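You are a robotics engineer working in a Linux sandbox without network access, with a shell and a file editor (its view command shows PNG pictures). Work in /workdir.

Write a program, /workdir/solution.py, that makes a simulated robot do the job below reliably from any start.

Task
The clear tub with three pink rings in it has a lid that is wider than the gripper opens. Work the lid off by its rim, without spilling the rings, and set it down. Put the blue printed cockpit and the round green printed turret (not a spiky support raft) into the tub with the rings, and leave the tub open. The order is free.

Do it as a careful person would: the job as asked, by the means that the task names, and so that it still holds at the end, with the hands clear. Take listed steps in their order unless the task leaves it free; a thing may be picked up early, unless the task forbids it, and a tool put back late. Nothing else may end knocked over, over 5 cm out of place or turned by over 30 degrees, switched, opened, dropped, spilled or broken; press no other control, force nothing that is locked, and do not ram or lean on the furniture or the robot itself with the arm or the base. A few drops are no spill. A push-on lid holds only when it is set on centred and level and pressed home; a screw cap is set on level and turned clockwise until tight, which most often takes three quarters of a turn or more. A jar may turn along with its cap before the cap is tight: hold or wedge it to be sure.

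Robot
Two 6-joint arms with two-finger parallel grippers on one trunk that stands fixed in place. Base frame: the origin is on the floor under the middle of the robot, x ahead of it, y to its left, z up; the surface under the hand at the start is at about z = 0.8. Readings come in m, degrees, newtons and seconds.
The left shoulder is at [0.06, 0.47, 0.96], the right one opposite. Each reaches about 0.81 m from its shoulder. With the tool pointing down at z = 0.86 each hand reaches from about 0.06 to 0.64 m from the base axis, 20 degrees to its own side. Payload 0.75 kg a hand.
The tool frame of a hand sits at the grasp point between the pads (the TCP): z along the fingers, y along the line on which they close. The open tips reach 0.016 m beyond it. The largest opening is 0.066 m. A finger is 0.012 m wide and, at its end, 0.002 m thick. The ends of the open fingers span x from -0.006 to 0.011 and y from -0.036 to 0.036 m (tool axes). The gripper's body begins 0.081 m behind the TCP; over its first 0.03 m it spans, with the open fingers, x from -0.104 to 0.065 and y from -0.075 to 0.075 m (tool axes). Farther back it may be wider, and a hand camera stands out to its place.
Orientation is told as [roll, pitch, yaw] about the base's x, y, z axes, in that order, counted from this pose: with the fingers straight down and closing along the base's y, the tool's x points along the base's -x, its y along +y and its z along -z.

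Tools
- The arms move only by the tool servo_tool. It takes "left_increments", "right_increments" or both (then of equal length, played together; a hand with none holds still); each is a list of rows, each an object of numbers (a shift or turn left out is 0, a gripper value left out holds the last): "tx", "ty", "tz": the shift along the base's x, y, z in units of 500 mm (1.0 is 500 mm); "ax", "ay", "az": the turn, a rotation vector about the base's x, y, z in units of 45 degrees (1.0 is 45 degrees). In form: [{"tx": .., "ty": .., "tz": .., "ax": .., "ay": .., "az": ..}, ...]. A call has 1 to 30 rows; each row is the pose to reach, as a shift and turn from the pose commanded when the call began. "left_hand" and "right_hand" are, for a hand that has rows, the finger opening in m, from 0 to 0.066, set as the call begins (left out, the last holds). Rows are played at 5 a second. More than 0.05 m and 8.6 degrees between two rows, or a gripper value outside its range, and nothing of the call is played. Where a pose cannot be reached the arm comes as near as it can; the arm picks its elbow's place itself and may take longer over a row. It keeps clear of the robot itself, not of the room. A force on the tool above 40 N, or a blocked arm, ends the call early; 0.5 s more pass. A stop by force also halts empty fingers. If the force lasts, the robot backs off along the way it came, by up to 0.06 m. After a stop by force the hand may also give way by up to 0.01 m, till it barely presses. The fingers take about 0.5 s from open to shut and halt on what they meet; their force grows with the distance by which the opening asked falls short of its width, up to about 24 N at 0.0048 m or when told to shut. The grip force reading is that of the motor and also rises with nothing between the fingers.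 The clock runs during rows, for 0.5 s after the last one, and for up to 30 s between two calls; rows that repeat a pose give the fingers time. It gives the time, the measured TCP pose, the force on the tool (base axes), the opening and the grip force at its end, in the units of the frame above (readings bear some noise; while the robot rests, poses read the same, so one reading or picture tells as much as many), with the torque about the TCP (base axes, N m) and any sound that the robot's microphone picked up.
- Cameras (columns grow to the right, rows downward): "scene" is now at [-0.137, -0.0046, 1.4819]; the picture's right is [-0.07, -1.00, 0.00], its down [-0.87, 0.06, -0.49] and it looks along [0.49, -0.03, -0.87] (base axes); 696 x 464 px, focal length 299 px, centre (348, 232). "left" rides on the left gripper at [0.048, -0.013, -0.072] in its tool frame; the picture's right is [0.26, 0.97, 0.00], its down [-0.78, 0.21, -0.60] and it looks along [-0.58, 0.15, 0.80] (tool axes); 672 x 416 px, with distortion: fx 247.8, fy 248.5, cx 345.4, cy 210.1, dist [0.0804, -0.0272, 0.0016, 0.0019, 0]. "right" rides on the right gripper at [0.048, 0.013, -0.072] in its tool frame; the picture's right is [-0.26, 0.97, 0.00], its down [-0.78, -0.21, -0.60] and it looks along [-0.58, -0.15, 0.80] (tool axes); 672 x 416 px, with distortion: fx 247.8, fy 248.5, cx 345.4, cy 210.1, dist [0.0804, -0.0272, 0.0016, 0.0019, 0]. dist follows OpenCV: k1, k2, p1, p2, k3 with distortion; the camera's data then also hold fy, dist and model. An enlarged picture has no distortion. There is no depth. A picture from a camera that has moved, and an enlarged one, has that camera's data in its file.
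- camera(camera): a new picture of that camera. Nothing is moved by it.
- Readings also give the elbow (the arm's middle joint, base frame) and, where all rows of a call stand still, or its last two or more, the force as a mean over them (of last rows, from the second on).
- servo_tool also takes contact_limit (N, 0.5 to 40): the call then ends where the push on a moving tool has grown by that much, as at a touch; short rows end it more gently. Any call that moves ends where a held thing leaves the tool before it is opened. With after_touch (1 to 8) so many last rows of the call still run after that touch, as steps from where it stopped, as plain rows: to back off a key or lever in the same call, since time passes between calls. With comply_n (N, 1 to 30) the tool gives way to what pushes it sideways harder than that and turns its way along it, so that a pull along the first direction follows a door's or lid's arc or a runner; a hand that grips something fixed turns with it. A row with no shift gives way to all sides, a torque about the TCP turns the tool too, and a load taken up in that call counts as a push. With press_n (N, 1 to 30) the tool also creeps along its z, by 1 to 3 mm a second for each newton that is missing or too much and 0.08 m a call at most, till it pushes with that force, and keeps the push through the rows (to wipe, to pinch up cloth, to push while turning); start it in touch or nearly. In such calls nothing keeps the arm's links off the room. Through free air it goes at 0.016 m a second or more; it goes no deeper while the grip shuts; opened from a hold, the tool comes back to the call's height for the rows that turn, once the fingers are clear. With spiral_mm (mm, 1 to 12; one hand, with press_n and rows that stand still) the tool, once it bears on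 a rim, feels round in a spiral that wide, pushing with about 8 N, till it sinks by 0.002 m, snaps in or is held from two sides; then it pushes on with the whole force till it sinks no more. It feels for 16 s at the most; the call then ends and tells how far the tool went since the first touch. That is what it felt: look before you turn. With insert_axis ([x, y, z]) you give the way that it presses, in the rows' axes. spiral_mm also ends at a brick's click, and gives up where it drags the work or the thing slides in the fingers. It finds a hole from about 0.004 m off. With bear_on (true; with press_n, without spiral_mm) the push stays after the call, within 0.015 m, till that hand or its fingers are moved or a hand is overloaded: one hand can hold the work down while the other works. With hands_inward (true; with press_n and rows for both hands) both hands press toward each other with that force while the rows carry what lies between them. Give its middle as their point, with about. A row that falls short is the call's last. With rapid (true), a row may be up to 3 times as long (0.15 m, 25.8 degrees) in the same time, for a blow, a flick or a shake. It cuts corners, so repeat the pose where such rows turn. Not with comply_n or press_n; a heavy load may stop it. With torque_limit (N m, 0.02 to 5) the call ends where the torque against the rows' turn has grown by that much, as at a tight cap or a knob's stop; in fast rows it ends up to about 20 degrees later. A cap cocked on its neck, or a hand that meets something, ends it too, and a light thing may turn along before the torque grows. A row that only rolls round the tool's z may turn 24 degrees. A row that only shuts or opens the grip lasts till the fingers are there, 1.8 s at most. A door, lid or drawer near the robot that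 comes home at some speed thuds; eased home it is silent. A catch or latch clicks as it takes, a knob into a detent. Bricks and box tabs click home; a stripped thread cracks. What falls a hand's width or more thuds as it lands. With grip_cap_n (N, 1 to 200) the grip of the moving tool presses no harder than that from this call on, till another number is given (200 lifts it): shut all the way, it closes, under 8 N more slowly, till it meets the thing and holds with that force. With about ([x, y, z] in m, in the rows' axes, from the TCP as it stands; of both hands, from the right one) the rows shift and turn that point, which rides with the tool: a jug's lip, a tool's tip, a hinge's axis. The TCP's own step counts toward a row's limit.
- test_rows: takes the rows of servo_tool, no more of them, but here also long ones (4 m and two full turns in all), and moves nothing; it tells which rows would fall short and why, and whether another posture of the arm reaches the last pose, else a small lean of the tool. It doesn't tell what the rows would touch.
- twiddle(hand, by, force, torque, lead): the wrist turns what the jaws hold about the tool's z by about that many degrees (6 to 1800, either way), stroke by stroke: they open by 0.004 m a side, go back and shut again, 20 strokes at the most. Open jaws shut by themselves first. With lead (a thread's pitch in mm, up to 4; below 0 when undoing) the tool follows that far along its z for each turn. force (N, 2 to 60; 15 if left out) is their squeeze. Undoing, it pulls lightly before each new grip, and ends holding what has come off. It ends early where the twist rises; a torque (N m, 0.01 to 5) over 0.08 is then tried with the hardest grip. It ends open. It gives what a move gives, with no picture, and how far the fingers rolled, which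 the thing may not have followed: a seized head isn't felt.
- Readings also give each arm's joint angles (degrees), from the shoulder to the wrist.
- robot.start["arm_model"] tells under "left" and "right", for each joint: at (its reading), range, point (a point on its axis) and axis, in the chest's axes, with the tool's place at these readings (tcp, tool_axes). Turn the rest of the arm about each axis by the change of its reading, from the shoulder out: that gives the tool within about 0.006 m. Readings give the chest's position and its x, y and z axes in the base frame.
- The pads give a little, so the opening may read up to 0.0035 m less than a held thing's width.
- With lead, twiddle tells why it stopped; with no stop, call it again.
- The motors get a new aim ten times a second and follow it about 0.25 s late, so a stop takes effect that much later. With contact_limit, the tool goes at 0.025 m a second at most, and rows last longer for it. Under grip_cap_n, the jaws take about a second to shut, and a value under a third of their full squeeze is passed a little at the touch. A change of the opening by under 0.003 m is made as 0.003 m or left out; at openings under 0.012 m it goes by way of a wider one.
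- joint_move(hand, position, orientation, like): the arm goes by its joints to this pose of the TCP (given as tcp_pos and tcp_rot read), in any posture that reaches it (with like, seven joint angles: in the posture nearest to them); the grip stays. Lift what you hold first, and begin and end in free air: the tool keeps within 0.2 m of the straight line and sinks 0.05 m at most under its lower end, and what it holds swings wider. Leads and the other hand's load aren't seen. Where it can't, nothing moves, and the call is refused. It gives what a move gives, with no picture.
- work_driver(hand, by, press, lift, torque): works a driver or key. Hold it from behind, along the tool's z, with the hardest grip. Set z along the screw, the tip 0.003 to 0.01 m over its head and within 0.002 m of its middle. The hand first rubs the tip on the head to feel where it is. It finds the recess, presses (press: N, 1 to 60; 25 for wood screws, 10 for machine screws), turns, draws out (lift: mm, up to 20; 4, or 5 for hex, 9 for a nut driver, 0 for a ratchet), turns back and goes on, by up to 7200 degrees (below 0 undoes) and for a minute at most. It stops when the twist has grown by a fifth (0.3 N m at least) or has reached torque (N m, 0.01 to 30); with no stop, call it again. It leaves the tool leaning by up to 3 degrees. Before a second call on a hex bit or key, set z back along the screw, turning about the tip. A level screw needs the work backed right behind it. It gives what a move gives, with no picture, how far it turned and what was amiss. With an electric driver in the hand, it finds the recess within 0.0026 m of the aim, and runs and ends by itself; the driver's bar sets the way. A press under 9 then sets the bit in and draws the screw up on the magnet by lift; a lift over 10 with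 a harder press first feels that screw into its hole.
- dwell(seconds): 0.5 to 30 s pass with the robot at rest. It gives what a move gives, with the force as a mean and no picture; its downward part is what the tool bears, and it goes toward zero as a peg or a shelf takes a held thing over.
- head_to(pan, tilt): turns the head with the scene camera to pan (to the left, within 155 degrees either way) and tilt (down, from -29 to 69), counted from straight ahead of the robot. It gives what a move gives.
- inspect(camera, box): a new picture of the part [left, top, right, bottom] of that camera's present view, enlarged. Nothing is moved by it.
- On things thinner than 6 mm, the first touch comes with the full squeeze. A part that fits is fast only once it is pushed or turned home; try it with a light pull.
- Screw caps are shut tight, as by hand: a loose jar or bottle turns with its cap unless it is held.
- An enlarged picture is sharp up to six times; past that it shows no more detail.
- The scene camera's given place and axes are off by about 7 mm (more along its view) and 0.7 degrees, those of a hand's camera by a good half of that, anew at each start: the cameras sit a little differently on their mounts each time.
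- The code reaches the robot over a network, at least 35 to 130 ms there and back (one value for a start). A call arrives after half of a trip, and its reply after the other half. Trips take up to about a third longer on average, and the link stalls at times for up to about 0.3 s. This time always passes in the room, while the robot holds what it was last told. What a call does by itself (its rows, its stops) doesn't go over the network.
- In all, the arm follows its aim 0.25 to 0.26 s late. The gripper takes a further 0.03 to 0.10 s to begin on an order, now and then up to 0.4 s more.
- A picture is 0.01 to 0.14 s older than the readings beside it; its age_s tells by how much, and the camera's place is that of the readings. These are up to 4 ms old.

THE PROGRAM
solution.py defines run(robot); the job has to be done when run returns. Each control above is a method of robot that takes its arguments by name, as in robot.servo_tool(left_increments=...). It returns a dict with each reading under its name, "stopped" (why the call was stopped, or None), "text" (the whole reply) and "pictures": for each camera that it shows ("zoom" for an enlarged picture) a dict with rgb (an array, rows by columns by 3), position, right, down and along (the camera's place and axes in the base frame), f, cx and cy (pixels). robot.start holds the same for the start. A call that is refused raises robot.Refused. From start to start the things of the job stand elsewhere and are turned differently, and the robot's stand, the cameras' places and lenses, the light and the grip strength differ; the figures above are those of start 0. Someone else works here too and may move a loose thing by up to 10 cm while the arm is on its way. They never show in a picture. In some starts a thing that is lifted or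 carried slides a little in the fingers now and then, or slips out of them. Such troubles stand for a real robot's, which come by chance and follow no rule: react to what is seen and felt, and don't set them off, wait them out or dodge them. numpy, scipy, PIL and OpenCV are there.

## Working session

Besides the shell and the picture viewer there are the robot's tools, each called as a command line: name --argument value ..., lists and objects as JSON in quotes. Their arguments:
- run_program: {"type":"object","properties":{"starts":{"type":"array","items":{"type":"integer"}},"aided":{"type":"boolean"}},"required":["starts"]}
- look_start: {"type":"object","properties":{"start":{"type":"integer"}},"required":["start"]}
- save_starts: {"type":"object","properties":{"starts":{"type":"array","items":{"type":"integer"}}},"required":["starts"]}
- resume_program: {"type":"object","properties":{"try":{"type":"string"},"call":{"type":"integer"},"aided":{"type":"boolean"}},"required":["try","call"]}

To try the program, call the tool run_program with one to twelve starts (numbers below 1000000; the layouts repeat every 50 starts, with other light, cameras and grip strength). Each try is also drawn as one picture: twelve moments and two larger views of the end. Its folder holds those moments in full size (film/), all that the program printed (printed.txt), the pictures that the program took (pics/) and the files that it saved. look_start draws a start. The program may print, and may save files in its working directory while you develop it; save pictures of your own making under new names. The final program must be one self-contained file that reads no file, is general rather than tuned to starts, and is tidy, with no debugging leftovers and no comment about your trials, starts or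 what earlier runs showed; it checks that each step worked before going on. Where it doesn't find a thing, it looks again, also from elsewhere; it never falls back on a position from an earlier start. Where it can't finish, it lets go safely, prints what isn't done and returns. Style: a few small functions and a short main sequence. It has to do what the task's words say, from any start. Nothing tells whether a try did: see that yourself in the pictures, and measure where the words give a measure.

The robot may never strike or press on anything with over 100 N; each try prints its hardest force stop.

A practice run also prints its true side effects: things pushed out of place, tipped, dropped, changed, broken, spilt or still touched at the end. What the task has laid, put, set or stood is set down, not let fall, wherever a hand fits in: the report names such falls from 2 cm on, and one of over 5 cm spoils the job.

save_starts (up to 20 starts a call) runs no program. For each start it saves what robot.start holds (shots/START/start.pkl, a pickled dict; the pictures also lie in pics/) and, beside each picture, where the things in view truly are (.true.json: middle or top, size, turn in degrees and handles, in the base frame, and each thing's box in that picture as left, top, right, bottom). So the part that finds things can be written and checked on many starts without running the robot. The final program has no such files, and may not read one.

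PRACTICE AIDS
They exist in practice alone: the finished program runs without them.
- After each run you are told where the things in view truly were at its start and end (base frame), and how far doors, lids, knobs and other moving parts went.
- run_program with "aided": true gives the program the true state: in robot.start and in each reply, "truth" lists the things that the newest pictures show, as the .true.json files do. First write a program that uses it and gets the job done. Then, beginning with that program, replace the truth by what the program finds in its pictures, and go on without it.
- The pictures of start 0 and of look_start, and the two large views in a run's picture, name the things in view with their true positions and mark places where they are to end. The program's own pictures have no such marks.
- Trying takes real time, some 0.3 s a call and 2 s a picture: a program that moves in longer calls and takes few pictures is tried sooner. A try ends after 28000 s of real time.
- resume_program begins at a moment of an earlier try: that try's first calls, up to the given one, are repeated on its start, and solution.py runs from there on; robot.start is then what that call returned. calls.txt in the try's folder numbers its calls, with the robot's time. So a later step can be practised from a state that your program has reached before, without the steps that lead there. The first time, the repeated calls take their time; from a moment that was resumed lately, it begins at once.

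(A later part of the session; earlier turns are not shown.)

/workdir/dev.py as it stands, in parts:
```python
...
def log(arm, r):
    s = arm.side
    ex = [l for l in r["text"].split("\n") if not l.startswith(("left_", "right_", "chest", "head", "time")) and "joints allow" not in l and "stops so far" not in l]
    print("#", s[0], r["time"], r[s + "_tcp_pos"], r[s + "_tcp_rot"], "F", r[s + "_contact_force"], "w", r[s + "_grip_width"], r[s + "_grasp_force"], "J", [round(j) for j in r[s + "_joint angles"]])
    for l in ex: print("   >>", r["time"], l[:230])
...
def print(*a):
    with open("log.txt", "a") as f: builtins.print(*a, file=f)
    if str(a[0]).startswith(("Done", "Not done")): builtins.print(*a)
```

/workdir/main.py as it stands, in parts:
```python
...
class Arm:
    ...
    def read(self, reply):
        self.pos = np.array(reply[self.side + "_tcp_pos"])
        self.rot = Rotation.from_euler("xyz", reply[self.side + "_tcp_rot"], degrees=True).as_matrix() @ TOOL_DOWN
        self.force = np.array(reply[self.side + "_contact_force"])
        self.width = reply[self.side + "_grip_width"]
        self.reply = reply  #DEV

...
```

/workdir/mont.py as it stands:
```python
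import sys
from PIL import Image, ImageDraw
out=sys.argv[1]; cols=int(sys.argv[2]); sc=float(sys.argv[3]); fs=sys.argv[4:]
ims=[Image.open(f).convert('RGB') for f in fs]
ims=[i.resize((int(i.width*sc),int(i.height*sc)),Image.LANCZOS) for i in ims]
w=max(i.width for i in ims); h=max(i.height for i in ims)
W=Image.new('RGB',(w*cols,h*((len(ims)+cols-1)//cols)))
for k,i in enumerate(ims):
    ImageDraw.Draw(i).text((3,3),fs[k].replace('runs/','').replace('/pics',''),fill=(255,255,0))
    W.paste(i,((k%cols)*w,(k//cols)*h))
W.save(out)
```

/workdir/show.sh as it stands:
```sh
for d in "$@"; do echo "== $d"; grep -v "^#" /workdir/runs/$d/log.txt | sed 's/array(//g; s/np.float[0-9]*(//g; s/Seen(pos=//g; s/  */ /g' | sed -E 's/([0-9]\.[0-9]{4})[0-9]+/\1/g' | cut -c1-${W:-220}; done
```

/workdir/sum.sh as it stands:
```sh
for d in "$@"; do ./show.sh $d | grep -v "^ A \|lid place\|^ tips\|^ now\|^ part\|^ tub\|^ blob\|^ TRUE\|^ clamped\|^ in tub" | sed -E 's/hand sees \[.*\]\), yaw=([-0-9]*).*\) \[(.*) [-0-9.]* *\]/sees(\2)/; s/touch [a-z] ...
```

run_program --starts '[0,1,3,4,5,8,13,12,14,15,16,18]' --aided true

```text
start 0: the program ran to its end; ended at 258 s after 231 calls; force stops 0; side effects: none; picture: runs/022_start0/film.png
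truly, at the start (base frame, m): print tub middle [0.33, -0.1, 0.836], turned -90.0 degrees; printed cockpit middle [0.375, 0.044, 0.812], turned -170.0 degrees; printed turret middle [0.401, 0.211, 0.814], turned -140.0 degrees; print tub lid middle [0.33, -0.1, 0.87], turned -90.0 degrees; printed collar middle [0.293, -0.101, 0.825], turned -91.0 degrees; printed collar middle [0.293, -0.153, 0.825], turned -91.0 degrees; printed collar middle [0.294, -0.049, 0.825], turned -91.0 degrees; cockpit print middle [0.59, 0.07, 0.918], turned -90.0 degrees; turret print middle [0.59, 0.132, 0.921], turned -90.0 degrees; support raft middle [0.485, 0.205, 0.81], turned -110.0 degrees; loaded build plate middle [0.59, 0.1, 0.856], turned -90.0 degrees; support raft middle [0.485, -0.325, 0.812], turned -50.0 degrees; plastic scraper middle [0.548, -0.06, 0.803], turned -15.0 degrees; printed hull middle [0.55, -0.23, 0.815], turned -90.0 degrees; printed cockpit middle [0.57, 0.31, 0.814], turned -70.0 degrees
truly, at the end (base frame, m): print tub middle [0.334, -0.101, 0.836], turned -90.0 degrees; printed cockpit middle [0.355, -0.073, 0.815], turned -84.0 degrees; printed turret middle [0.356, -0.128, 0.817], turned -101.0 degrees; print tub lid middle [0.339, -0.34, 0.805], turned -89.0 degrees; masking tape middle [0.49, -0.475, 0.809], turned -90.0 degrees; support raft middle [0.485, -0.325, 0.812], turned -50.0 degrees; sponge middle [0.51, -0.56, 0.816]; printed collar middle [0.297, -0.154, 0.825], turned -91.0 degrees; beaker middle [0.59, -0.4, 0.845], turned -90.0 degrees; steel parts tray middle [0.57, 0.35, 0.81], turned -88.0 degrees; printed collar middle [0.52, 0.66, 0.813], turned -50.0 degrees; printed cockpit middle [0.57, 0.31, 0.814], turned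 -70.0 degrees; support raft middle [0.485, 0.205, 0.81], turned -110.0 degrees; support raft middle [0.61, 0.5, 0.808], turned -25.0 degrees; printed collar middle [0.298, -0.102, 0.825], turned -91.0 degrees; stirring bar middle [0.61, -0.53, 0.805], turned -70.0 degrees
truly, parts that move: kitchen scale tare button slides from 0 (shut) to 2 (open) mm: -0 at the start, -0 to -0 on the way, -0 at the end; stirrer knob turns from 0 (shut) to 180 (open) degrees: 0 at the start, 0 to 0 on the way, 0 at the end
Done: the lid is off, and the cockpit and the turret are in the tub.

start 1: the program ran to its end; ended at 220 s after 191 calls; force stops 0; side effects: none; picture: runs/022_start1/film.png
truly, at the start (base frame, m): print tub middle [0.33, -0.2, 0.836], turned -90.0 degrees; printed cockpit middle [0.328, 0.091, 0.812], turned -130.0 degrees; printed turret middle [0.423, 0.075, 0.814], turned 180.0 degrees; print tub lid middle [0.33, -0.2, 0.87], turned -90.0 degrees; printed collar middle [0.293, -0.201, 0.825], turned -91.0 degrees; printed collar middle [0.294, -0.149, 0.825], turned -91.0 degrees; printed collar middle [0.293, -0.253, 0.825], turned -91.0 degrees; support raft middle [0.485, 0.105, 0.81], turned -110.0 degrees; turret print middle [0.59, 0.032, 0.921], turned -90.0 degrees; cockpit print middle [0.59, -0.03, 0.918], turned -90.0 degrees; loaded build plate middle [0.59, 0.0, 0.856], turned -90.0 degrees; printed cockpit middle [0.57, 0.21, 0.814], turned -70.0 degrees; plastic scraper middle [0.548, -0.159, 0.803], turned -15.0 degrees; printed hull middle [0.55, -0.33, 0.815], turned -90.0 degrees; steel parts tray middle [0.57, 0.25, 0.81], turned -88.0 degrees; support raft middle [0.485, -0.425, 0.812], turned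 -50.0 degrees
truly, at the end (base frame, m): print tub middle [0.332, -0.199, 0.836], turned -90.0 degrees; printed cockpit middle [0.352, -0.225, 0.815], turned -91.0 degrees; printed turret middle [0.353, -0.166, 0.817], turned 118.0 degrees; print tub lid middle [0.336, -0.435, 0.805], turned -90.0 degrees; printed collar middle [0.294, -0.252, 0.825], turned -91.0 degrees; support raft middle [0.485, -0.425, 0.812], turned -50.0 degrees; printed collar middle [0.295, -0.2, 0.825], turned -92.0 degrees; masking tape middle [0.49, -0.575, 0.809], turned -90.0 degrees; printed collar middle [0.52, 0.56, 0.813], turned -50.0 degrees; printed collar middle [0.297, -0.148, 0.825], turned -92.0 degrees; beaker middle [0.59, -0.5, 0.845], turned -90.0 degrees; printed hull middle [0.55, -0.33, 0.815], turned -90.0 degrees; sponge middle [0.51, -0.66, 0.816]; support raft middle [0.61, 0.4, 0.808], turned -25.0 degrees; curing chamber door middle [0.694, 0.546, 0.948], turned to 0.0 degrees (shut 0.0, open 115.0); steel parts tray middle [0.57, 0.25, 0.81], turned -88.0 degrees
truly, parts that move: curing chamber door turns from 0 (shut) to 115 (open) degrees: 0 at the start, 0 to 0 on the way, 0 at the end; kitchen scale tare button slides from 0 (shut) to 2 (open) mm: -0 at the start, -0 to -0 on the way, -0 at the end; stirrer knob turns from 0 (shut) to 180 (open) degrees: 0 at the start, 0 to 0 on the way, 0 at the end
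Done: the lid is off, and the cockpit and the turret are in the tub.

start 3: the program ran to its end; ended at 97 s after 83 calls; force stops 0; side effects: none; picture: runs/022_start3/film.png
truly, at the start (base frame, m): print tub middle [0.33, -0.1, 0.836], turned -90.0 degrees; printed cockpit middle [0.245, 0.162, 0.812], turned -73.0 degrees; printed turret middle [0.466, 0.134, 0.814], turned 128.0 degrees; print tub lid middle [0.33, -0.1, 0.87], turned -90.0 degrees; printed collar middle [0.293, -0.153, 0.825], turned -91.0 degrees; printed collar middle [0.293, -0.101, 0.825], turned -91.0 degrees; printed collar middle [0.294, -0.049, 0.825], turned -91.0 degrees; support raft middle [0.485, -0.325, 0.812], turned -50.0 degrees; printed hull middle [0.55, -0.23, 0.815], turned -90.0 degrees; plastic scraper middle [0.548, -0.059, 0.803], turned -15.0 degrees; cockpit print middle [0.59, 0.07, 0.918], turned -90.0 degrees; turret print middle [0.59, 0.132, 0.921], turned -90.0 degrees; support raft middle [0.485, 0.205, 0.81], turned -110.0 degrees; loaded build plate middle [0.59, 0.1, 0.856], turned -90.0 degrees; sanding block middle [0.654, -0.12, 0.815], turned -90.0 degrees; beaker middle [0.59, -0.4, 0.845], turned -90.0 degrees
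truly, at the end (base frame, m): print tub middle [0.335, -0.107, 0.836], turned -90.0 degrees; printed cockpit middle [0.245, 0.162, 0.812], turned -73.0 degrees; printed turret middle [0.466, 0.134, 0.814], turned 128.0 degrees; print tub lid middle [0.331, -0.303, 0.805], turned -92.0 degrees; masking tape middle [0.49, -0.475, 0.809], turned -90.0 degrees; support raft middle [0.485, -0.325, 0.812], turned -50.0 degrees; sponge middle [0.51, -0.56, 0.816]; printed collar middle [0.298, -0.159, 0.825], turned -91.0 degrees; beaker middle [0.59, -0.4, 0.845], turned -90.0 degrees; steel parts tray middle [0.57, 0.35, 0.81], turned -88.0 degrees; support raft middle [0.485, 0.205, 0.81], turned -110.0 degrees; printed collar middle [0.52, 0.66, 0.813], turned -50.0 degrees; printed cockpit middle [0.57, 0.31, 0.814], turned -70.0 degrees; printed collar middle [0.298, -0.108, 0.825], turned -91.0 degrees; stirring bar middle [0.61, -0.53, 0.805], turned -70.0 degrees; printed hull middle [0.55, -0.23, 0.815], turned -90.0 degrees
truly, parts that move: kitchen scale tare button slides from 0 (shut) to 2 (open) mm: -0 at the start, -0 to -0 on the way, -0 at the end; stirrer knob turns from 0 (shut) to 180 (open) degrees: 0 at the start, 0 to 0 on the way, 0 at the end
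Not done: lost the lid

start 4: the program ran to its end; ended at 241 s after 220 calls; force stops 0; side effects: none; picture: runs/022_start4/film.png
truly, at the start (base frame, m): print tub middle [0.38, -0.1, 0.836], turned -90.0 degrees; printed cockpit middle [0.345, 0.037, 0.812], turned -180.0 degrees; printed turret middle [0.491, 0.271, 0.814], turned 19.0 degrees; print tub lid middle [0.38, -0.1, 0.87], turned -90.0 degrees; printed collar middle [0.343, -0.101, 0.825], turned -91.0 degrees; printed collar middle [0.344, -0.049, 0.825], turned -91.0 degrees; printed collar middle [0.343, -0.153, 0.825], turned -91.0 degrees; support raft middle [0.535, 0.205, 0.81], turned -110.0 degrees; turret print middle [0.64, 0.132, 0.921], turned -90.0 degrees; cockpit print middle [0.64, 0.07, 0.918], turned -90.0 degrees; loaded build plate middle [0.64, 0.1, 0.856], turned -90.0 degrees; plastic scraper middle [0.598, -0.059, 0.803], turned -15.0 degrees; printed cockpit middle [0.62, 0.31, 0.814], turned -70.0 degrees; support raft middle [0.535, -0.325, 0.812], turned -50.0 degrees; printed hull middle [0.6, -0.23, 0.815], turned -90.0 degrees; steel parts tray middle [0.62, 0.35, 0.81], turned -88.0 degrees
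truly, at the end (base frame, m): print tub middle [0.378, -0.108, 0.836], turned -91.0 degrees; printed cockpit middle [0.413, -0.088, 0.815], turned 84.0 degrees; printed turret middle [0.401, -0.139, 0.817], turned 50.0 degrees; print tub lid middle [0.381, -0.335, 0.805], turned -91.0 degrees; masking tape middle [0.54, -0.475, 0.809], turned -90.0 degrees; printed collar middle [0.34, -0.16, 0.825], turned -92.0 degrees; support raft middle [0.535, -0.325, 0.812], turned -50.0 degrees; sponge middle [0.56, -0.56, 0.816]; printed collar middle [0.342, -0.108, 0.825], turned -91.0 degrees; beaker middle [0.64, -0.4, 0.845], turned -90.0 degrees; printed collar middle [0.57, 0.66, 0.813], turned -50.0 degrees; support raft middle [0.535, 0.205, 0.81], turned -110.0 degrees; steel parts tray middle [0.62, 0.35, 0.81], turned -88.0 degrees
truly, parts that move: kitchen scale tare button slides from 0 (shut) to 2 (open) mm: -0 at the start, -0 to -0 on the way, -0 at the end; stirrer knob turns from 0 (shut) to 180 (open) degrees: 0 at the start, 0 to 0 on the way, 0 at the end
Done: the lid is off, and the cockpit and the turret are in the tub.

start 5: the program ran to its end; ended at 102 s after 87 calls; force stops 0; side effects: none; picture: runs/022_start5/film.png
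truly, at the start (base frame, m): print tub middle [0.38, -0.2, 0.836], turned -90.0 degrees; printed cockpit middle [0.365, -0.005, 0.812], turned -169.0 degrees; printed turret middle [0.397, 0.114, 0.814], turned -174.0 degrees; print tub lid middle [0.38, -0.2, 0.87], turned -90.0 degrees; printed collar middle [0.343, -0.253, 0.825], turned -91.0 degrees; printed collar middle [0.343, -0.201, 0.825], turned -91.0 degrees; printed collar middle [0.344, -0.149, 0.825], turned -91.0 degrees; support raft middle [0.535, -0.425, 0.812], turned -50.0 degrees; printed hull middle [0.6, -0.33, 0.815], turned -90.0 degrees; support raft middle [0.535, 0.105, 0.81], turned -110.0 degrees; plastic scraper middle [0.598, -0.16, 0.803], turned -15.0 degrees; turret print middle [0.64, 0.032, 0.921], turned -90.0 degrees; cockpit print middle [0.64, -0.03, 0.918], turned -90.0 degrees; loaded build plate middle [0.64, 0.0, 0.856], turned -90.0 degrees; beaker middle [0.64, -0.5, 0.845], turned -90.0 degrees; masking tape middle [0.54, -0.575, 0.809], turned -90.0 degrees
truly, at the end (base frame, m): print tub middle [0.384, -0.197, 0.836], turned -90.0 degrees; printed cockpit middle [0.365, -0.005, 0.812], turned -169.0 degrees; printed turret middle [0.397, 0.114, 0.814], turned -174.0 degrees; print tub lid middle [0.38, -0.417, 0.805], turned -89.0 degrees; printed collar middle [0.346, -0.25, 0.825], turned -91.0 degrees; printed collar middle [0.347, -0.198, 0.825], turned -91.0 degrees; support raft middle [0.535, -0.425, 0.812], turned -50.0 degrees; masking tape middle [0.54, -0.575, 0.809], turned -90.0 degrees; printed collar middle [0.348, -0.146, 0.825], turned -91.0 degrees; printed collar middle [0.57, 0.56, 0.813], turned -50.0 degrees; printed hull middle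 [0.6, -0.33, 0.815], turned -90.0 degrees; beaker middle [0.64, -0.5, 0.845], turned -90.0 degrees; sponge middle [0.56, -0.66, 0.816]
truly, parts that move: kitchen scale tare button slides from 0 (shut) to 2 (open) mm: -0 at the start, -0 to -0 on the way, -0 at the end; stirrer knob turns from 0 (shut) to 180 (open) degrees: 0 at the start, 0 to 0 on the way, 0 at the end
Not done: lost the lid

start 8: the program ran to its end; ended at 105 s after 84 calls; force stops 0; side effects: none; picture: runs/022_start8/film.png
truly, at the start (base frame, m): print tub middle [0.38, -0.2, 0.836], turned -90.0 degrees; printed cockpit middle [0.352, 0.168, 0.812], turned -38.0 degrees; printed turret middle [0.562, 0.015, 0.814], turned -23.0 degrees; print tub lid middle [0.38, -0.2, 0.87], turned -90.0 degrees; printed collar middle [0.343, -0.253, 0.825], turned -91.0 degrees; printed collar middle [0.343, -0.201, 0.825], turned -91.0 degrees; printed collar middle [0.344, -0.149, 0.825], turned -91.0 degrees; support raft middle [0.535, 0.105, 0.81], turned -110.0 degrees; printed hull middle [0.6, -0.33, 0.815], turned -90.0 degrees; support raft middle [0.535, -0.425, 0.812], turned -50.0 degrees; turret print middle [0.64, 0.032, 0.921], turned -90.0 degrees; plastic scraper middle [0.598, -0.16, 0.803], turned -15.0 degrees; cockpit print middle [0.64, -0.03, 0.918], turned -90.0 degrees; loaded build plate middle [0.64, 0.0, 0.856], turned -90.0 degrees; printed cockpit middle [0.62, 0.21, 0.814], turned -70.0 degrees; sanding block middle [0.704, -0.22, 0.815], turned -90.0 degrees
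truly, at the end (base frame, m): print tub middle [0.38, -0.2, 0.836], turned -89.0 degrees; printed cockpit middle [0.352, 0.168, 0.812], turned -38.0 degrees; printed turret middle [0.562, 0.015, 0.814], turned -23.0 degrees; print tub lid middle [0.394, -0.42, 0.805], turned -91.0 degrees; printed collar middle [0.344, -0.254, 0.825], turned -90.0 degrees; support raft middle [0.535, -0.425, 0.812], turned -50.0 degrees; printed collar middle [0.344, -0.201, 0.825], turned -90.0 degrees; masking tape middle [0.54, -0.575, 0.809], turned -90.0 degrees; printed collar middle [0.344, -0.149, 0.825], turned -90.0 degrees; printed collar middle [0.57, 0.56, 0.813], turned -50.0 degrees; sponge middle [0.56, -0.66, 0.816]; beaker middle [0.64, -0.5, 0.845], turned -90.0 degrees; printed hull middle [0.6, -0.33, 0.815], turned -90.0 degrees
truly, parts that move: kitchen scale tare button slides from 0 (shut) to 2 (open) mm: -0 at the start, -0 to -0 on the way, -0 at the end; stirrer knob turns from 0 (shut) to 180 (open) degrees: 0 at the start, 0 to 0 on the way, 0 at the end
Not done: lost the lid

start 13: the program ran to its end; ended at 98 s after 85 calls; force stops 0; side effects: none; picture: runs/022_start13/film.png
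truly, at the start (base frame, m): print tub middle [0.43, -0.1, 0.836], turned -90.0 degrees; printed cockpit middle [0.546, 0.071, 0.812], turned 169.0 degrees; printed turret middle [0.603, 0.046, 0.814], turned 112.0 degrees; print tub lid middle [0.43, -0.1, 0.87], turned -90.0 degrees; printed collar middle [0.393, -0.153, 0.825], turned -91.0 degrees; printed collar middle [0.393, -0.101, 0.825], turned -91.0 degrees; printed collar middle [0.394, -0.049, 0.825], turned -91.0 degrees; support raft middle [0.585, -0.325, 0.812], turned -50.0 degrees; printed hull middle [0.65, -0.23, 0.815], turned -90.0 degrees; support raft middle [0.585, 0.205, 0.81], turned -110.0 degrees; plastic scraper middle [0.648, -0.059, 0.803], turned -15.0 degrees; cockpit print middle [0.69, 0.07, 0.918], turned -90.0 degrees; turret print middle [0.69, 0.132, 0.921], turned -90.0 degrees
truly, at the end (base frame, m): print tub middle [0.433, -0.098, 0.836], turned -88.0 degrees; printed cockpit middle [0.546, 0.071, 0.812], turned 169.0 degrees; printed turret middle [0.603, 0.046, 0.814], turned 112.0 degrees; print tub lid middle [0.438, -0.319, 0.805], turned -88.0 degrees; masking tape middle [0.59, -0.475, 0.809], turned -90.0 degrees; printed collar middle [0.397, -0.152, 0.825], turned -89.0 degrees; support raft middle [0.585, -0.325, 0.812], turned -50.0 degrees; sponge middle [0.61, -0.56, 0.816]; printed collar middle [0.397, -0.1, 0.825], turned -89.0 degrees
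truly, parts that move: kitchen scale tare button slides from 0 (shut) to 2 (open) mm: -0 at the start, -0 to -0 on the way, -0 at the end; stirrer knob turns from 0 (shut) to 180 (open) degrees: 0 at the start, 0 to 0 on the way, 0 at the end
Not done: lost the lid

start 12: the program ran to its end; ended at 252 s after 225 calls; force stops 0; side effects: none; picture: runs/022_start12/film.png
truly, at the start (base frame, m): print tub middle [0.38, -0.15, 0.836], turned -90.0 degrees; printed cockpit middle [0.331, 0.171, 0.812], turned 83.0 degrees; printed turret middle [0.455, 0.218, 0.814], turned -94.0 degrees; print tub lid middle [0.38, -0.15, 0.87], turned -90.0 degrees; printed collar middle [0.343, -0.151, 0.825], turned -91.0 degrees; printed collar middle [0.343, -0.203, 0.825], turned -91.0 degrees; printed collar middle [0.344, -0.099, 0.825], turned -91.0 degrees; support raft middle [0.535, 0.155, 0.81], turned -110.0 degrees; plastic scraper middle [0.598, -0.11, 0.803], turned -15.0 degrees; printed hull middle [0.6, -0.28, 0.815], turned -90.0 degrees; cockpit print middle [0.64, 0.02, 0.918], turned -90.0 degrees; support raft middle [0.535, -0.375, 0.812], turned -50.0 degrees; turret print middle [0.64, 0.082, 0.921], turned -90.0 degrees; loaded build plate middle [0.64, 0.05, 0.856], turned -90.0 degrees
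truly, at the end (base frame, m): print tub middle [0.374, -0.165, 0.836], turned -89.0 degrees; printed cockpit middle [0.396, -0.129, 0.815], turned 93.0 degrees; printed turret middle [0.4, -0.19, 0.817], turned -129.0 degrees; print tub lid middle [0.38, -0.387, 0.805], turned -89.0 degrees; printed collar middle [0.337, -0.217, 0.825], turned -90.0 degrees; support raft middle [0.535, -0.375, 0.812], turned -50.0 degrees; masking tape middle [0.54, -0.525, 0.809], turned -90.0 degrees; printed collar middle [0.337, -0.164, 0.825], turned -91.0 degrees; sponge middle [0.56, -0.61, 0.816]; printed collar middle [0.338, -0.112, 0.825], turned -92.0 degrees; printed collar middle [0.57, 0.61, 0.813], turned -50.0 degrees; beaker middle [0.64, -0.45, 0.845], turned -90.0 degrees; printed hull middle [0.6, -0.28, 0.815], turned -90.0 degrees
truly, parts that move: kitchen scale tare button slides from 0 (shut) to 2 (open) mm: -0 at the start, -0 to -0 on the way, -0 at the end; stirrer knob turns from 0 (shut) to 180 (open) degrees: 0 at the start, 0 to 0 on the way, 0 at the end
Done: the lid is off, and the cockpit and the turret are in the tub.

start 14: the program ran to its end; ended at 236 s after 219 calls; force stops 0; side effects: none; picture: runs/022_start14/film.png
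truly, at the start (base frame, m): print tub middle [0.33, -0.15, 0.836], turned -90.0 degrees; printed cockpit middle [0.224, 0.191, 0.812], turned -75.0 degrees; printed turret middle [0.447, -0.026, 0.814], turned -137.0 degrees; print tub lid middle [0.33, -0.15, 0.87], turned -90.0 degrees; printed collar middle [0.293, -0.151, 0.825], turned -91.0 degrees; printed collar middle [0.293, -0.203, 0.825], turned -91.0 degrees; printed collar middle [0.294, -0.099, 0.825], turned -91.0 degrees; support raft middle [0.485, 0.155, 0.81], turned -110.0 degrees; cockpit print middle [0.59, 0.02, 0.918], turned -90.0 degrees; turret print middle [0.59, 0.082, 0.921], turned -90.0 degrees; plastic scraper middle [0.548, -0.109, 0.803], turned -15.0 degrees; loaded build plate middle [0.59, 0.05, 0.856], turned -90.0 degrees; printed hull middle [0.55, -0.28, 0.815], turned -90.0 degrees; support raft middle [0.485, -0.375, 0.812], turned -50.0 degrees; sanding block middle [0.654, -0.17, 0.815], turned -90.0 degrees; printed cockpit middle [0.57, 0.26, 0.814], turned -70.0 degrees
truly, at the end (base frame, m): print tub middle [0.331, -0.16, 0.836], turned -93.0 degrees; printed cockpit middle [0.353, -0.136, 0.815], turned -92.0 degrees; printed turret middle [0.342, -0.184, 0.817], turned 140.0 degrees; print tub lid middle [0.337, -0.387, 0.805], turned -89.0 degrees; support raft middle [0.485, -0.375, 0.812], turned -50.0 degrees; masking tape middle [0.49, -0.525, 0.809], turned -90.0 degrees; printed collar middle [0.291, -0.211, 0.825], turned -94.0 degrees; sponge middle [0.51, -0.61, 0.816]; printed collar middle [0.294, -0.16, 0.825], turned -93.0 degrees; beaker middle [0.59, -0.45, 0.845], turned -90.0 degrees; printed collar middle [0.52, 0.61, 0.813], turned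 -50.0 degrees; printed hull middle [0.55, -0.28, 0.815], turned -90.0 degrees; steel parts tray middle [0.57, 0.3, 0.81], turned -88.0 degrees; printed collar middle [0.297, -0.107, 0.825], turned -93.0 degrees; support raft middle [0.61, 0.45, 0.808], turned -25.0 degrees; printed cockpit middle [0.57, 0.26, 0.814], turned -70.0 degrees
truly, parts that move: kitchen scale tare button slides from 0 (shut) to 2 (open) mm: -0 at the start, -0 to -0 on the way, -0 at the end; stirrer knob turns from 0 (shut) to 180 (open) degrees: 0 at the start, 0 to 0 on the way, 0 at the end
Done: the lid is off, and the cockpit and the turret are in the tub.

start 15: the program ran to its end; ended at 223 s after 198 calls; force stops 0; side effects: none; picture: runs/022_start15/film.png
truly, at the start (base frame, m): print tub middle [0.33, -0.2, 0.836], turned -90.0 degrees; printed cockpit middle [0.386, 0.148, 0.812], turned 174.0 degrees; printed turret middle [0.387, -0.003, 0.814], turned 112.0 degrees; print tub lid middle [0.33, -0.2, 0.87], turned -90.0 degrees; printed collar middle [0.293, -0.253, 0.825], turned -91.0 degrees; printed collar middle [0.293, -0.201, 0.825], turned -91.0 degrees; printed collar middle [0.294, -0.149, 0.825], turned -91.0 degrees; support raft middle [0.485, 0.105, 0.81], turned -110.0 degrees; turret print middle [0.59, 0.032, 0.921], turned -90.0 degrees; cockpit print middle [0.59, -0.03, 0.918], turned -90.0 degrees; printed hull middle [0.55, -0.33, 0.815], turned -90.0 degrees; support raft middle [0.485, -0.425, 0.812], turned -50.0 degrees; loaded build plate middle [0.59, 0.0, 0.856], turned -90.0 degrees; plastic scraper middle [0.548, -0.159, 0.803], turned -15.0 degrees; sanding block middle [0.654, -0.22, 0.815], turned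 -90.0 degrees; printed cockpit middle [0.57, 0.21, 0.814], turned -70.0 degrees
truly, at the end (base frame, m): print tub middle [0.327, -0.214, 0.836], turned -91.0 degrees; printed cockpit middle [0.354, -0.183, 0.815], turned -89.0 degrees; printed turret middle [0.353, -0.248, 0.817], turned 56.0 degrees; print tub lid middle [0.334, -0.44, 0.805], turned -91.0 degrees; printed collar middle [0.289, -0.263, 0.825], turned -92.0 degrees; support raft middle [0.485, -0.425, 0.812], turned -50.0 degrees; printed collar middle [0.291, -0.212, 0.825], turned -92.0 degrees; masking tape middle [0.49, -0.575, 0.809], turned -90.0 degrees; printed collar middle [0.52, 0.56, 0.813], turned -50.0 degrees; printed collar middle [0.292, -0.161, 0.825], turned -93.0 degrees; beaker middle [0.59, -0.5, 0.845], turned -90.0 degrees; printed hull middle [0.55, -0.33, 0.815], turned -90.0 degrees; sponge middle [0.51, -0.66, 0.816]; support raft middle [0.61, 0.4, 0.808], turned -25.0 degrees; steel parts tray middle [0.57, 0.25, 0.81], turned -88.0 degrees; curing chamber door middle [0.694, 0.546, 0.948], turned to 0.0 degrees (shut 0.0, open 115.0)
truly, parts that move: curing chamber door turns from 0 (shut) to 115 (open) degrees: 0 at the start, 0 to 0 on the way, 0 at the end; kitchen scale tare button slides from 0 (shut) to 2 (open) mm: -0 at the start, -0 to -0 on the way, -0 at the end; stirrer knob turns from 0 (shut) to 180 (open) degrees: 0 at the start, 0 to 0 on the way, 0 at the end
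Done: the lid is off, and the cockpit and the turret are in the tub.

start 16: the program ran to its end; ended at 269 s after 228 calls; force stops 0; side effects: none; picture: runs/022_start16/film.png
truly, at the start (base frame, m): print tub middle [0.38, -0.15, 0.836], turned -90.0 degrees; printed cockpit middle [0.274, 0.18, 0.812], turned -35.0 degrees; printed turret middle [0.365, 0.166, 0.814], turned -99.0 degrees; print tub lid middle [0.38, -0.15, 0.87], turned -90.0 degrees; printed collar middle [0.343, -0.151, 0.825], turned -91.0 degrees; printed collar middle [0.344, -0.099, 0.825], turned -91.0 degrees; printed collar middle [0.343, -0.203, 0.825], turned -91.0 degrees; support raft middle [0.535, 0.155, 0.81], turned -110.0 degrees; turret print middle [0.64, 0.082, 0.921], turned -90.0 degrees; cockpit print middle [0.64, 0.02, 0.918], turned -90.0 degrees; plastic scraper middle [0.598, -0.109, 0.803], turned -15.0 degrees
truly, at the end (base frame, m): print tub middle [0.374, -0.151, 0.836], turned -90.0 degrees; printed cockpit middle [0.399, -0.12, 0.815], turned 91.0 degrees; printed turret middle [0.396, -0.189, 0.817], turned -140.0 degrees; print tub lid middle [0.385, -0.391, 0.805], turned -90.0 degrees; printed collar middle [0.337, -0.207, 0.825], turned -91.0 degrees; support raft middle [0.535, -0.375, 0.812], turned -50.0 degrees; masking tape middle [0.54, -0.525, 0.809], turned -90.0 degrees; printed collar middle [0.338, -0.156, 0.825], turned -91.0 degrees; sponge middle [0.56, -0.61, 0.816]; printed collar middle [0.57, 0.61, 0.813], turned -50.0 degrees; beaker middle [0.64, -0.45, 0.845], turned -90.0 degrees; printed collar middle [0.338, -0.104, 0.825], turned -91.0 degrees; printed hull middle [0.6, -0.28, 0.815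], turned -90.0 degrees
truly, parts that move: kitchen scale tare button slides from 0 (shut) to 2 (open) mm: -0 at the start, -0 to -0 on the way, -0 at the end; stirrer knob turns from 0 (shut) to 180 (open) degrees: 0 at the start, 0 to 0 on the way, 0 at the end
Done: the lid is off, and the cockpit and the turret are in the tub.

start 18: the program ran to its end; ended at 232 s after 196 calls; force stops 0; side effects: none; picture: runs/022_start18/film.png
truly, at the start (base frame, m): print tub middle [0.38, -0.2, 0.836], turned -90.0 degrees; printed cockpit middle [0.382, 0.082, 0.812], turned -177.0 degrees; printed turret middle [0.442, -0.056, 0.814], turned 116.0 degrees; print tub lid middle [0.38, -0.2, 0.87], turned -90.0 degrees; printed collar middle [0.343, -0.253, 0.825], turned -91.0 degrees; printed collar middle [0.343, -0.201, 0.825], turned -91.0 degrees; printed collar middle [0.344, -0.149, 0.825], turned -91.0 degrees; support raft middle [0.535, 0.105, 0.81], turned -110.0 degrees; support raft middle [0.535, -0.425, 0.812], turned -50.0 degrees; printed hull middle [0.6, -0.33, 0.815], turned -90.0 degrees; plastic scraper middle [0.598, -0.159, 0.803], turned -15.0 degrees; turret print middle [0.64, 0.032, 0.921], turned -90.0 degrees; cockpit print middle [0.64, -0.03, 0.918], turned -90.0 degrees; loaded build plate middle [0.64, 0.0, 0.856], turned -90.0 degrees; sanding block middle [0.704, -0.22, 0.815], turned -90.0 degrees; printed cockpit middle [0.62, 0.21, 0.814], turned -70.0 degrees
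truly, at the end (base frame, m): print tub middle [0.377, -0.198, 0.836], turned -89.0 degrees; printed cockpit middle [0.391, -0.173, 0.815], turned 97.0 degrees; printed turret middle [0.405, -0.226, 0.817], turned -175.0 degrees; print tub lid middle [0.384, -0.439, 0.805], turned -89.0 degrees; printed collar middle [0.34, -0.254, 0.825], turned -91.0 degrees; printed collar middle [0.341, -0.203, 0.825], turned -90.0 degrees; support raft middle [0.535, -0.425, 0.812], turned -50.0 degrees; masking tape middle [0.54, -0.575, 0.809], turned -90.0 degrees; printed collar middle [0.341, -0.151, 0.825], turned -90.0 degrees; printed collar middle [0.57, 0.56, 0.813], turned -50.0 degrees; printed hull middle [0.6, -0.33, 0.815], turned -90.0 degrees; beaker middle [0.64, -0.5, 0.845], turned -90.0 degrees; sponge middle [0.56, -0.66, 0.816]
truly, parts that move: kitchen scale tare button slides from 0 (shut) to 2 (open) mm: -0 at the start, -0 to -0 on the way, -0 at the end; stirrer knob turns from 0 (shut) to 180 (open) degrees: 0 at the start, 0 to 0 on the way, 0 at the end
Done: the lid is off, and the cockpit and the turret are in the tub.
```

```bash
cd /workdir && cat > lid.sh <<'EOF'
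# lid stage from the pinch on: hand z, roll, width, lid centre and tilt
for d in "$@"; do echo "== $d"; python - "$d" <<'PY'
import re,sys
L=open(f'/workdir/runs/{sys.argv[1]}/log.txt').read().split('\n')
i=[k for k,l in enumerate(L) if 'popped' in l][-1]; on=False; out=[]
for l in L[i:]:
    m=re.match(r'# r (\S+) \[(.*?)\] \[(.*?)\] F \[(.*?)\] w (\S+) (\S+)',l)
    if m:
        w=float(m[5]); on=on or w<0.02
        if on: p=eval(m[2]); out.append(f"\n y{p[1]:.3f} z{p[2]:.3f} dip{90-eval(m[3])[0]:.0f} w{w*1000:.1f} f{float(m[6]):.0f}")
        if on and w>0.022: break
    elif on and 'TRUE' in l:
        for t in eval(l.strip()[5:]):
            if t[0] in('int tub','tub lid'): out.append(f" {t[0][-3:]}({t[1][1]:.3f},{t[1][2]:.3f},{t[3]})")
    elif on and '>>' in l: out.append(l[:90])
print(''.join(out)[1:])
PY
done
EOF
chmod +x lid.sh; ./lid.sh 022_start3 022_start5 022_start8 022_start13 022_start0 022_start12
```

```text
== 022_start3
 y-0.212 z0.888 dip20 w13.4 f33
 y-0.212 z0.912 dip20 w12.0 f32
 y-0.212 z0.913 dip20 w18.1 f1
 y-0.212 z0.913 dip20 w11.8 f33
 y-0.209 z0.943 dip11 w9.9 f33 tub(-0.102,0.836,0) lid(-0.098,0.915,12)
 y-0.208 z0.977 dip-0 w9.9 f34 tub(-0.107,0.836,0) lid(-0.095,0.935,21)
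 y-0.442 z0.962 dip-1 w9.9 f33 lid(-0.328,0.921,21)
 y-0.442 z0.901 dip15 w9.9 f33 lid(-0.333,0.852,24)
 y-0.444 z0.856 dip27 w10.5 f33 lid(-0.328,0.829,11)
 y-0.447 z0.844 dip33 w0.0 f26   >> 93.1 stopped in row 3 (right hand): the held thing left the tool; the commanded pose lid(-0.303,0.805,0)
 y-0.447 z0.973 dip33 w0.0 f27
 y-0.450 z1.062 dip90 w65.9 f0
== 022_start5
 y-0.308 z0.885 dip20 w13.3 f26
 y-0.308 z0.913 dip20 w11.5 f26
 y-0.308 z0.914 dip20 w17.6 f0
 y-0.308 z0.915 dip20 w11.2 f25
 y-0.309 z0.948 dip10 w10.1 f26 tub(-0.197,0.836,0) lid(-0.196,0.923,11)
 y-0.312 z0.967 dip0 w10.1 f26 lid(-0.196,0.962,2)
 y-0.542 z0.961 dip-1 w10.1 f26 lid(-0.428,0.946,6)
 y-0.543 z0.898 dip15 w10.1 f26 lid(-0.433,0.854,22)
 y-0.545 z0.851 dip26 w10.8 f26 lid(-0.429,0.823,10)
 y-0.550 z0.835 dip38 w0.0 f20   >> 98.0 stopped in row 4 (right hand): the held thing left the tool; the commanded pose lid(-0.417,0.805,0)
 y-0.551 z0.970 dip37 w0.0 f20
 y-0.450 z1.068 dip91 w65.9 f0
== 022_start8
 y-0.320 z0.899 dip20 w14.4 f23
 y-0.320 z0.926 dip20 w12.6 f23
 y-0.320 z0.927 dip20 w17.6 f0
 y-0.320 z0.928 dip20 w12.0 f23
 y-0.315 z0.961 dip10 w10.2 f23 tub(-0.200,0.836,0) lid(-0.192,0.915,15)
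 y-0.315 z0.978 dip0 w10.2 f23 lid(-0.185,0.954,4)
 y-0.547 z0.971 dip-1 w10.0 f23 lid(-0.416,0.946,7)
 y-0.546 z0.910 dip15 w10.0 f23 lid(-0.426,0.857,21)
 y-0.549 z0.864 dip27 w12.2 f23 lid(-0.426,0.828,10)
 y-0.554 z0.845 dip38 w0.0 f18   >> 101.1 stopped in row 4 (right hand): the held thing left the tool; the commanded pos lid(-0.420,0.805,0)
 y-0.555 z0.970 dip38 w0.0 f18
 y-0.451 z1.070 dip90 w66.0 f0
== 022_start13
 y-0.222 z0.898 dip20 w13.7 f33
 y-0.223 z0.914 dip20 w12.6 f33
 y-0.223 z0.914 dip20 w17.6 f0
 y-0.223 z0.915 dip20 w12.2 f33
 y-0.217 z0.950 dip10 w10.1 f33 tub(-0.098,0.836,0) lid(-0.090,0.910,14)
 y-0.218 z0.983 dip-0 w10.1 f32 lid(-0.086,0.965,5)
 y-0.450 z0.981 dip-1 w10.1 f33 lid(-0.317,0.966,3)
 y-0.452 z0.910 dip15 w10.1 f33 lid(-0.327,0.867,17)
 y-0.454 z0.866 dip27 w11.8 f33 lid(-0.329,0.828,13)
 y-0.458 z0.837 dip38 w0.0 f26 lid(-0.319,0.807,1)
 y-0.458 z0.837 dip38 w0.0 f26   >> 95.9 stopped in row 1 (right hand): the held thing left the tool; the commanded pose
 y-0.453 z1.056 dip90 w65.9 f0
== 022_start0
 y-0.211 z0.888 dip20 w13.9 f24
 y-0.211 z0.912 dip20 w12.1 f24
 y-0.211 z0.912 dip20 w18.0 f0
 y-0.211 z0.913 dip20 w11.8 f24
 y-0.209 z0.946 dip11 w10.2 f24 tub(-0.102,0.836,0) lid(-0.099,0.914,14)
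 y-0.209 z0.977 dip-0 w10.2 f24 lid(-0.096,0.966,5)
 y-0.440 z0.966 dip-0 w10.2 f24 lid(-0.327,0.956,3)
 y-0.441 z0.900 dip14 w10.2 f24 lid(-0.333,0.862,17)
 y-0.446 z0.860 dip28 w11.8 f24 lid(-0.337,0.828,12)
 y-0.449 z0.838 dip38 w13.0 f24 lid(-0.339,0.816,5)
 y-0.448 z0.838 dip38 w23.9 f0
== 022_start12
 y-0.258 z0.880 dip20 w12.9 f33
 y-0.258 z0.901 dip20 w11.3 f33
 y-0.258 z0.901 dip20 w18.3 f0
 y-0.258 z0.901 dip20 w11.3 f33
 y-0.258 z0.936 dip11 w10.1 f34 tub(-0.149,0.836,0) lid(-0.149,0.920,10)
 y-0.257 z0.970 dip-0 w10.1 f33 lid(-0.148,0.974,5)
 y-0.489 z0.955 dip-1 w10.1 f33 lid(-0.381,0.958,3)
 y-0.490 z0.893 dip15 w10.1 f33 lid(-0.384,0.866,15)
 y-0.492 z0.848 dip27 w11.7 f33 lid(-0.384,0.825,11)
 y-0.496 z0.828 dip38 w12.9 f32 lid(-0.386,0.814,4)
 y-0.497 z0.828 dip39 w23.8 f0
```

```bash
cd /workdir && ./sum.sh 022_start0 022_start1 022_start4 022_start12 022_start14 022_start15 022_start16 022_start18 | sed -E 's/ l \[.*pop pop/ /; s/hand tub ([0-9.]{4})[0-9]*/HT \1/'; ./lid.sh 022_start{1,4,14,15,16,18} | grep "dip-\?[01] \|==" | tr '\n' ' ' | sed 's/==/\n/g; s/y-[0-9.]* z[0-9.]* //g'
```

```text
== 022_start0  True 4.5 z=0.8567 
 G l tur 0.02 [0.394 0.23 ] 0 -36 sees( 0.0023 -0.0337 0.002) sees(-0.0037 0.0048 0.) t=0.0024 w=0.0357 put0.002 
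 G r tur 0.0104 [0.28 0.075] 4 -67 >> 150.3 right hand out of reach, approached as far as the arm can: row 16 (row 16: the arm is stretched; short by 0.013 m and 1.0 degrees) sees( 0.0006 -0.0222 0.002) sees(0.0032 0.0006 0.) t=0.0037 w=0.035 HT 0.07 [ 0.186 -0.084 0. ] -43.5 put0.0095 
 G l coc 0.0161 [0.367 0.064] 4 -80 sees( 0.0006 -0.0302 0.002) sees(-0.0025 0.004 0.) t=0.0007 w=0.031 put0.0014 
 G r coc 0.0067 [0.275 0.083] 4 -70 sees( 0.0022 -0.0198 0.002) sees(0.0028 0.0005 0.) t=0.0036 w=0.031 HT 0.08 [-0.006 -0. 0. ] -2.0 put0.0083 Done: the lid is off, and the cockpit and the turret are in the tub. 
== 022_start1  True 4.5 z=0.8543 
 G l coc 0.0199 [0.318 0.097] 0 -46 sees(0.0096 0.0057 0.002) sees( 0.0003 -0.0015 0.) t=0.0022 w=0.0315 put0.004 
 G r coc 0.0187 [ 0.276 -0.024] 0 -64 sees( 0.0073 -0.0042 0.002) sees(-0.0005 -0.0004 0.) t=0.0008 w=0.031 HT 0.10 [ 0.003 -0.157 0. ] -1.0 put0.0058 
 G r tur 0.0072 [0.414 0.083] 24 57 sees( 0.0109 -0.0054 0.002) sees(0.0009 0.002 0.) t=0.0027 w=0.0369 HT 0.10 [-0.004 -0.183 0. ] -1.0 put0.0094 Done: the lid is off, and the cockpit and the turret are in the tub. 
== 022_start4  True 4.5 z=0.8535 
 G l tur 0.0165 [0.485 0.261] 0 -71 sees(0.0053 0.0065 0.002) sees(0.0006 0.0024 0.) t=0.0006 w=0.0367 put0.0016 
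 G r tur 0.0081 [0.287 0.036] 0 -24 sees( 0.0131 -0.0018 0.002) sees(-0.0019 0.0016 0.) t=-0.0026 w=0.0371 HT 0.08 [ 0.041 -0.068 0. ] -13.5 put0.0018 
 G l coc 0.0172 [0.341 0.03 ] 4 -90 sees(0.0011 0.0057 0.002) sees(0.0014 0.0024 0.) t=0.0011 w=0.0311 put0.009 
 G r coc 0.0025 [0.287 0.036] 0 113 sees( 0.0118 -0.002 0.002) sees(-0.0014 -0.0006 0.) t=-0.0030 w=0.0311 HT 0.11 [ 0.023 -0.17 0. ] 4.5 put0.0036 Done: the lid is off, and the cockpit and the turret are in the tub. 
== 022_start12  True 4.5 z=0.8581 
 G l tur 0.02 [0.455 0.209] 0 -33 sees(0.0041 0.0109 0.002) sees(-0.0012 -0.0008 0.) t=0.0006 w=0.0363 put0.0011 
 G r tur 0.0194 [0.31 0.017] 0 3 sees(-0.0042 0.0024 0.002) sees( 0.0003 -0.0004 0.) t=-0.0008 w=0.0359 HT 0.09 [ 0.041 -0.064 0. ] -14.5 put0.0029 
 G l coc 0.0196 [0.329 0.162] 0 -9 sees(0.0063 0.0114 0.002) sees(-0.0022 -0.0005 0.) t=0.0008 w=0.0308 put0.0008 
 G r coc 0.0167 [0.309 0.009] 0 -63 sees(-0.0044 0.0088 0.002) sees(-0.0007 0.0003 0.) t=-0.0006 w=0.0308 HT 0.08 [ 0.121 -0.021 0. ] -0.5 put0.0031 Done: the lid is off, and the cockpit and the turret are in the tub. 
== 022_start14  True 4.5 z=0.8504 
 G r tur 0.0112 [ 0.435 -0.034] 4 124 sees(0.0021 0.0142 0.002) sees( 0.0025 -0.0012 0.) t=0.0234 >> 124.0 stopped in row 2 (right hand): the held thing left the tool; the commanded pose is now the measured one w=0.0 >> 127.3 right hand out of reach, approached as far as the arm can: row 4 (row 4: the arm is stretched; short by 0.032 m and 0.0 degrees) 
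 G r tur 0.0109 [ 0.44 -0.03] 4 94 sees(0.0022 0.0134 0.002) sees( 0.0017 -0.0015 0.) t=0.0048 w=0.0347 HT 0.08 [-0.001 -0.116 0. ] 5.0 put0.012 
 G l coc -0.0003 [0.21 0.189] 20 15 sees(0.0124 0.008 0.002) sees(-0.0006 -0.0007 0.) t=0.0001 w=0.0304 put0.0125 
 G r coc 0.0166 [ 0.273 -0.008] 4 -69 sees(0.0066 0.0084 0.002) sees(0.0031 0.0003 0.) t=0.0057 w=0.0308 HT 0.10 [ 0.013 -0.121 0. ] 6.0 put0.0112 Done: the lid is off, and the cockpit and the turret are in the tub. 
== 022_start15  True 4.5 z=0.8522 
 G r tur 0.018 [0.385 0.003] 4 56 sees( 0.0012 -0.0168 0.002) sees(0.0008 0.0033 0.) t=-7.9563e-05 w=0.0355 HT 0.08 [ 0.031 -0.094 0. ] -15.5 put0.0042 
 G l coc 0.0195 [0.381 0.153] 0 -97 sees(0.0092 0.0028 0.002) sees(0.0003 0.0001 0.) t=-0.0012 w=0.031 put-0.0036 
 G r coc 0.0187 [ 0.286 -0.03 ] 0 -65 sees( 0.0082 -0.0111 0.002) sees(-0.001 0.0014 0.) t=9.9999e-05 w=0.0317 HT 0.08 [ 0.149 -0.007 0. ] 38.0 put0.0038 Done: the lid is off, and the cockpit and the turret are in the tub. 
== 022_start16  True 4.5 z= 
 G l tur 0.02 [0.362 0.166] 0 -45 sees(-0.0046 0.0131 0.002) sees(0.0036 0.0004 0.) t=0.0001 w=0.0326 put-0.0008 
 G r tur 0.0167 [0.293 0.013] 0 19 sees(0.0038 0.0017 0.002) sees( 0.0008 -0.0012 0.) t=0.0019 w=0.0359 HT 0.09 [ 0.005 -0.1 0. ] -3.5 put0.0048 
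 G l coc -0.0107 [0.269 0.181] 0 -122 sees(0.005 0.0173 0.002) sees(0.0035 0.0012 0.) t=0.0005 w=0.0319 put-0.0004 
 G r coc 0.0167 [0.303 0.017] 0 -67 sees(0.0014 0.0073 0.002) sees(-0.0003 -0.0012 0.) t=0.0015 w=0.031 HT 0.07 [0.141 0.141 0. ] 4.5 put0.0046 Done: the lid is off, and the cockpit and the turret are in the tub. 
== 022_start18  True 4.5 z=0.8572 
 G r tur 0.0105 [ 0.458 -0.031] 4 -72 >> 118.4 right hand out of reach, approached as far as the arm can: row 14 (row 14: the arm is stretched; short by 0.013 m and 2.0 degrees) sees(-0.0142 -0.0047 0.002) sees( 0.0008 -0.0029 0.) t=0.0016 w=0.0348 HT 0.09 [ 0.033 -0.091 0. ] -14.0 put0.0091 
 G l coc 0.0196 [0.395 0.09 ] 0 -89 sees(-0.0148 -0.0117 0.002) sees(-0.0017 0.0005 0.) t=0.0008 w=0.031 put0.0016 >> 188.5 left hand out of reach, approached as far as the arm can: row 3 (row 3: the arm is stretched; short by 0.005 m and 0.0 degrees) 
 G r coc 0.0178 [ 0.324 -0.018] 0 115 sees(-0.0199 0.0007 0.002) sees( 0.0002 -0.0033 0.) t=0.0001 w=0.031 HT 0.10 [ 0.168 -0.037 0. ] 0.5 put0.0041 Done: the lid is off, and the cockpit and the turret are in the tub. 

 022_start1  dip-0 w9.9 f33 lid(-0.197,0.948,7)  dip-1 w9.9 f32 lid(-0.430,0.944,7) 
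 022_start4  dip-0 w10.1 f29 lid(-0.099,0.974,1)  dip-1 w10.1 f29 lid(-0.330,0.955,1) 
 022_start14  dip-0 w10.1 f33 lid(-0.144,0.969,1)  dip-1 w10.1 f32 lid(-0.375,0.957,5) 
 022_start15  dip0 w10.2 f26 lid(-0.198,0.961,1)  dip-0 w10.2 f27 lid(-0.430,0.955,0) 
 022_start16  dip-0 w10.1 f26 lid(-0.151,0.976,4)  dip-1 w10.1 f26 lid(-0.385,0.959,2) 
 022_start18  dip-0 w9.9 f32 lid(-0.198,0.968,4)  dip-1 w9.9 f32 lid(-0.432,0.958,2) 
```

```bash
cd /workdir && python mont.py /tmp/m.png 2 1 $(ls runs/022_start0/pics/*_right.png | tail -1) $(ls runs/022_start12/pics/*_right.png | sed -n 4p)  $(ls runs/022_start14/pics/*_right.png | sed -n '3p;6p'); grep -A16 "GRASP" runs/022_start14/log.txt | head -19 | cut -c1-160
```

```text
   GRASP right green turret 0.0112 [ 0.435 -0.034] 4 124
# r 108.6 [0.4361, -0.0367, 0.9495] [-1.3, -5.1, 123.9] F [-20.0, -21.6, -5.3] w 0.062 0.0 J [47, 50, 0, 33, 5, 95, -76]
# r 109.6 [0.4351, -0.0389, 0.8928] [-1.1, -3.5, 124.4] F [19.6, 21.3, 6.8] w 0.062 0.1 J [48, 49, 0, 45, 3, 84, -77]
# r 110.3 [0.4341, -0.0394, 0.8932] [-1.6, -3.5, 124.6] F [20.3, 23.4, 5.0] w 0.062 0.0 J [48, 48, 0, 46, 3, 83, -77]
# r 111.1 [0.4345, -0.0419, 0.8933] [-1.6, -3.3, 124.6] F [21.5, 25.9, 2.1] w 0.062 0.0 J [48, 48, 0, 47, 3, 83, -77]
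# r 111.8 [0.4355, -0.0434, 0.897] [-1.4, -3.2, 124.3] F [-5.7, -4.3, -8.1] w 0.062 0.1 J [48, 48, 0, 47, 3, 84, -77]
      blob gree [0.002 0.015] 1143 0.0168 0.77
   hand sees Seen(pos=array([ 0.43736759, -0.02000915,  0.807     ]), yaw=110.8559429811979, score=np.float32(0.016778298)) [0.0021 0.0142 0.002 ]
# r 112.9 [0.4402, -0.0269, 0.8858] [-3.9, -3.7, 124.5] F [-18.9, -21.8, -1.2] w 0.062 0.1 J [48, 50, 0, 44, 3, 81, -76]
# r 113.6 [0.4394, -0.0238, 0.8651] [-2.5, -3.6, 123.9] F [-12.4, -14.5, 1.2] w 0.062 0.0 J [49, 53, 0, 43, 3, 81, -76]
      blob gree [ 0.002 -0.001] 1065 0.0162 0.77
   hand sees Seen(pos=array([ 0.43990028, -0.021215  ,  0.807     ]), yaw=118.50061166685263, score=np.float32(0.0161814)) [ 0.0025 -0.0012  0.    ]
# r 114.5 [0.4386, -0.0226, 0.8584] [-1.9, -3.7, 124.3] F [-21.1, -23.1, -1.8] w 0.062 0.0 J [49, 54, 0, 42, 3, 82, -76]
# r 115.2 [0.439, -0.0236, 0.8567] [-1.9, -3.4, 124.7] F [8.3, 11.1, 4.4] w 0.062 0.0 J [49, 54, 0, 42, 3, 81, -76]
# r 115.9 [0.4399, -0.0255, 0.8544] [-1.7, -3.3, 124.5] F [11.0, 13.8, 2.8] w 0.062 0.1 J [48, 54, 0, 42, 3, 81, -76]
# r 116.7 [0.44, -0.0263, 0.8543] [-1.5, -3.4, 124.3] F [8.0, 11.3, 0.9] w 0.062 0.0 J [48, 54, 0, 42, 3, 81, -76]
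# r 117.4 [0.4396, -0.0272, 0.8546] [-1.2, -3.3, 124.0] F [6.9, 7.7, -1.6] w 0.062 0.1 J [48, 54, 0, 42, 3, 82, -76]
--
   GRASP right green turret 0.0109 [ 0.44 -0.03] 4 94
```

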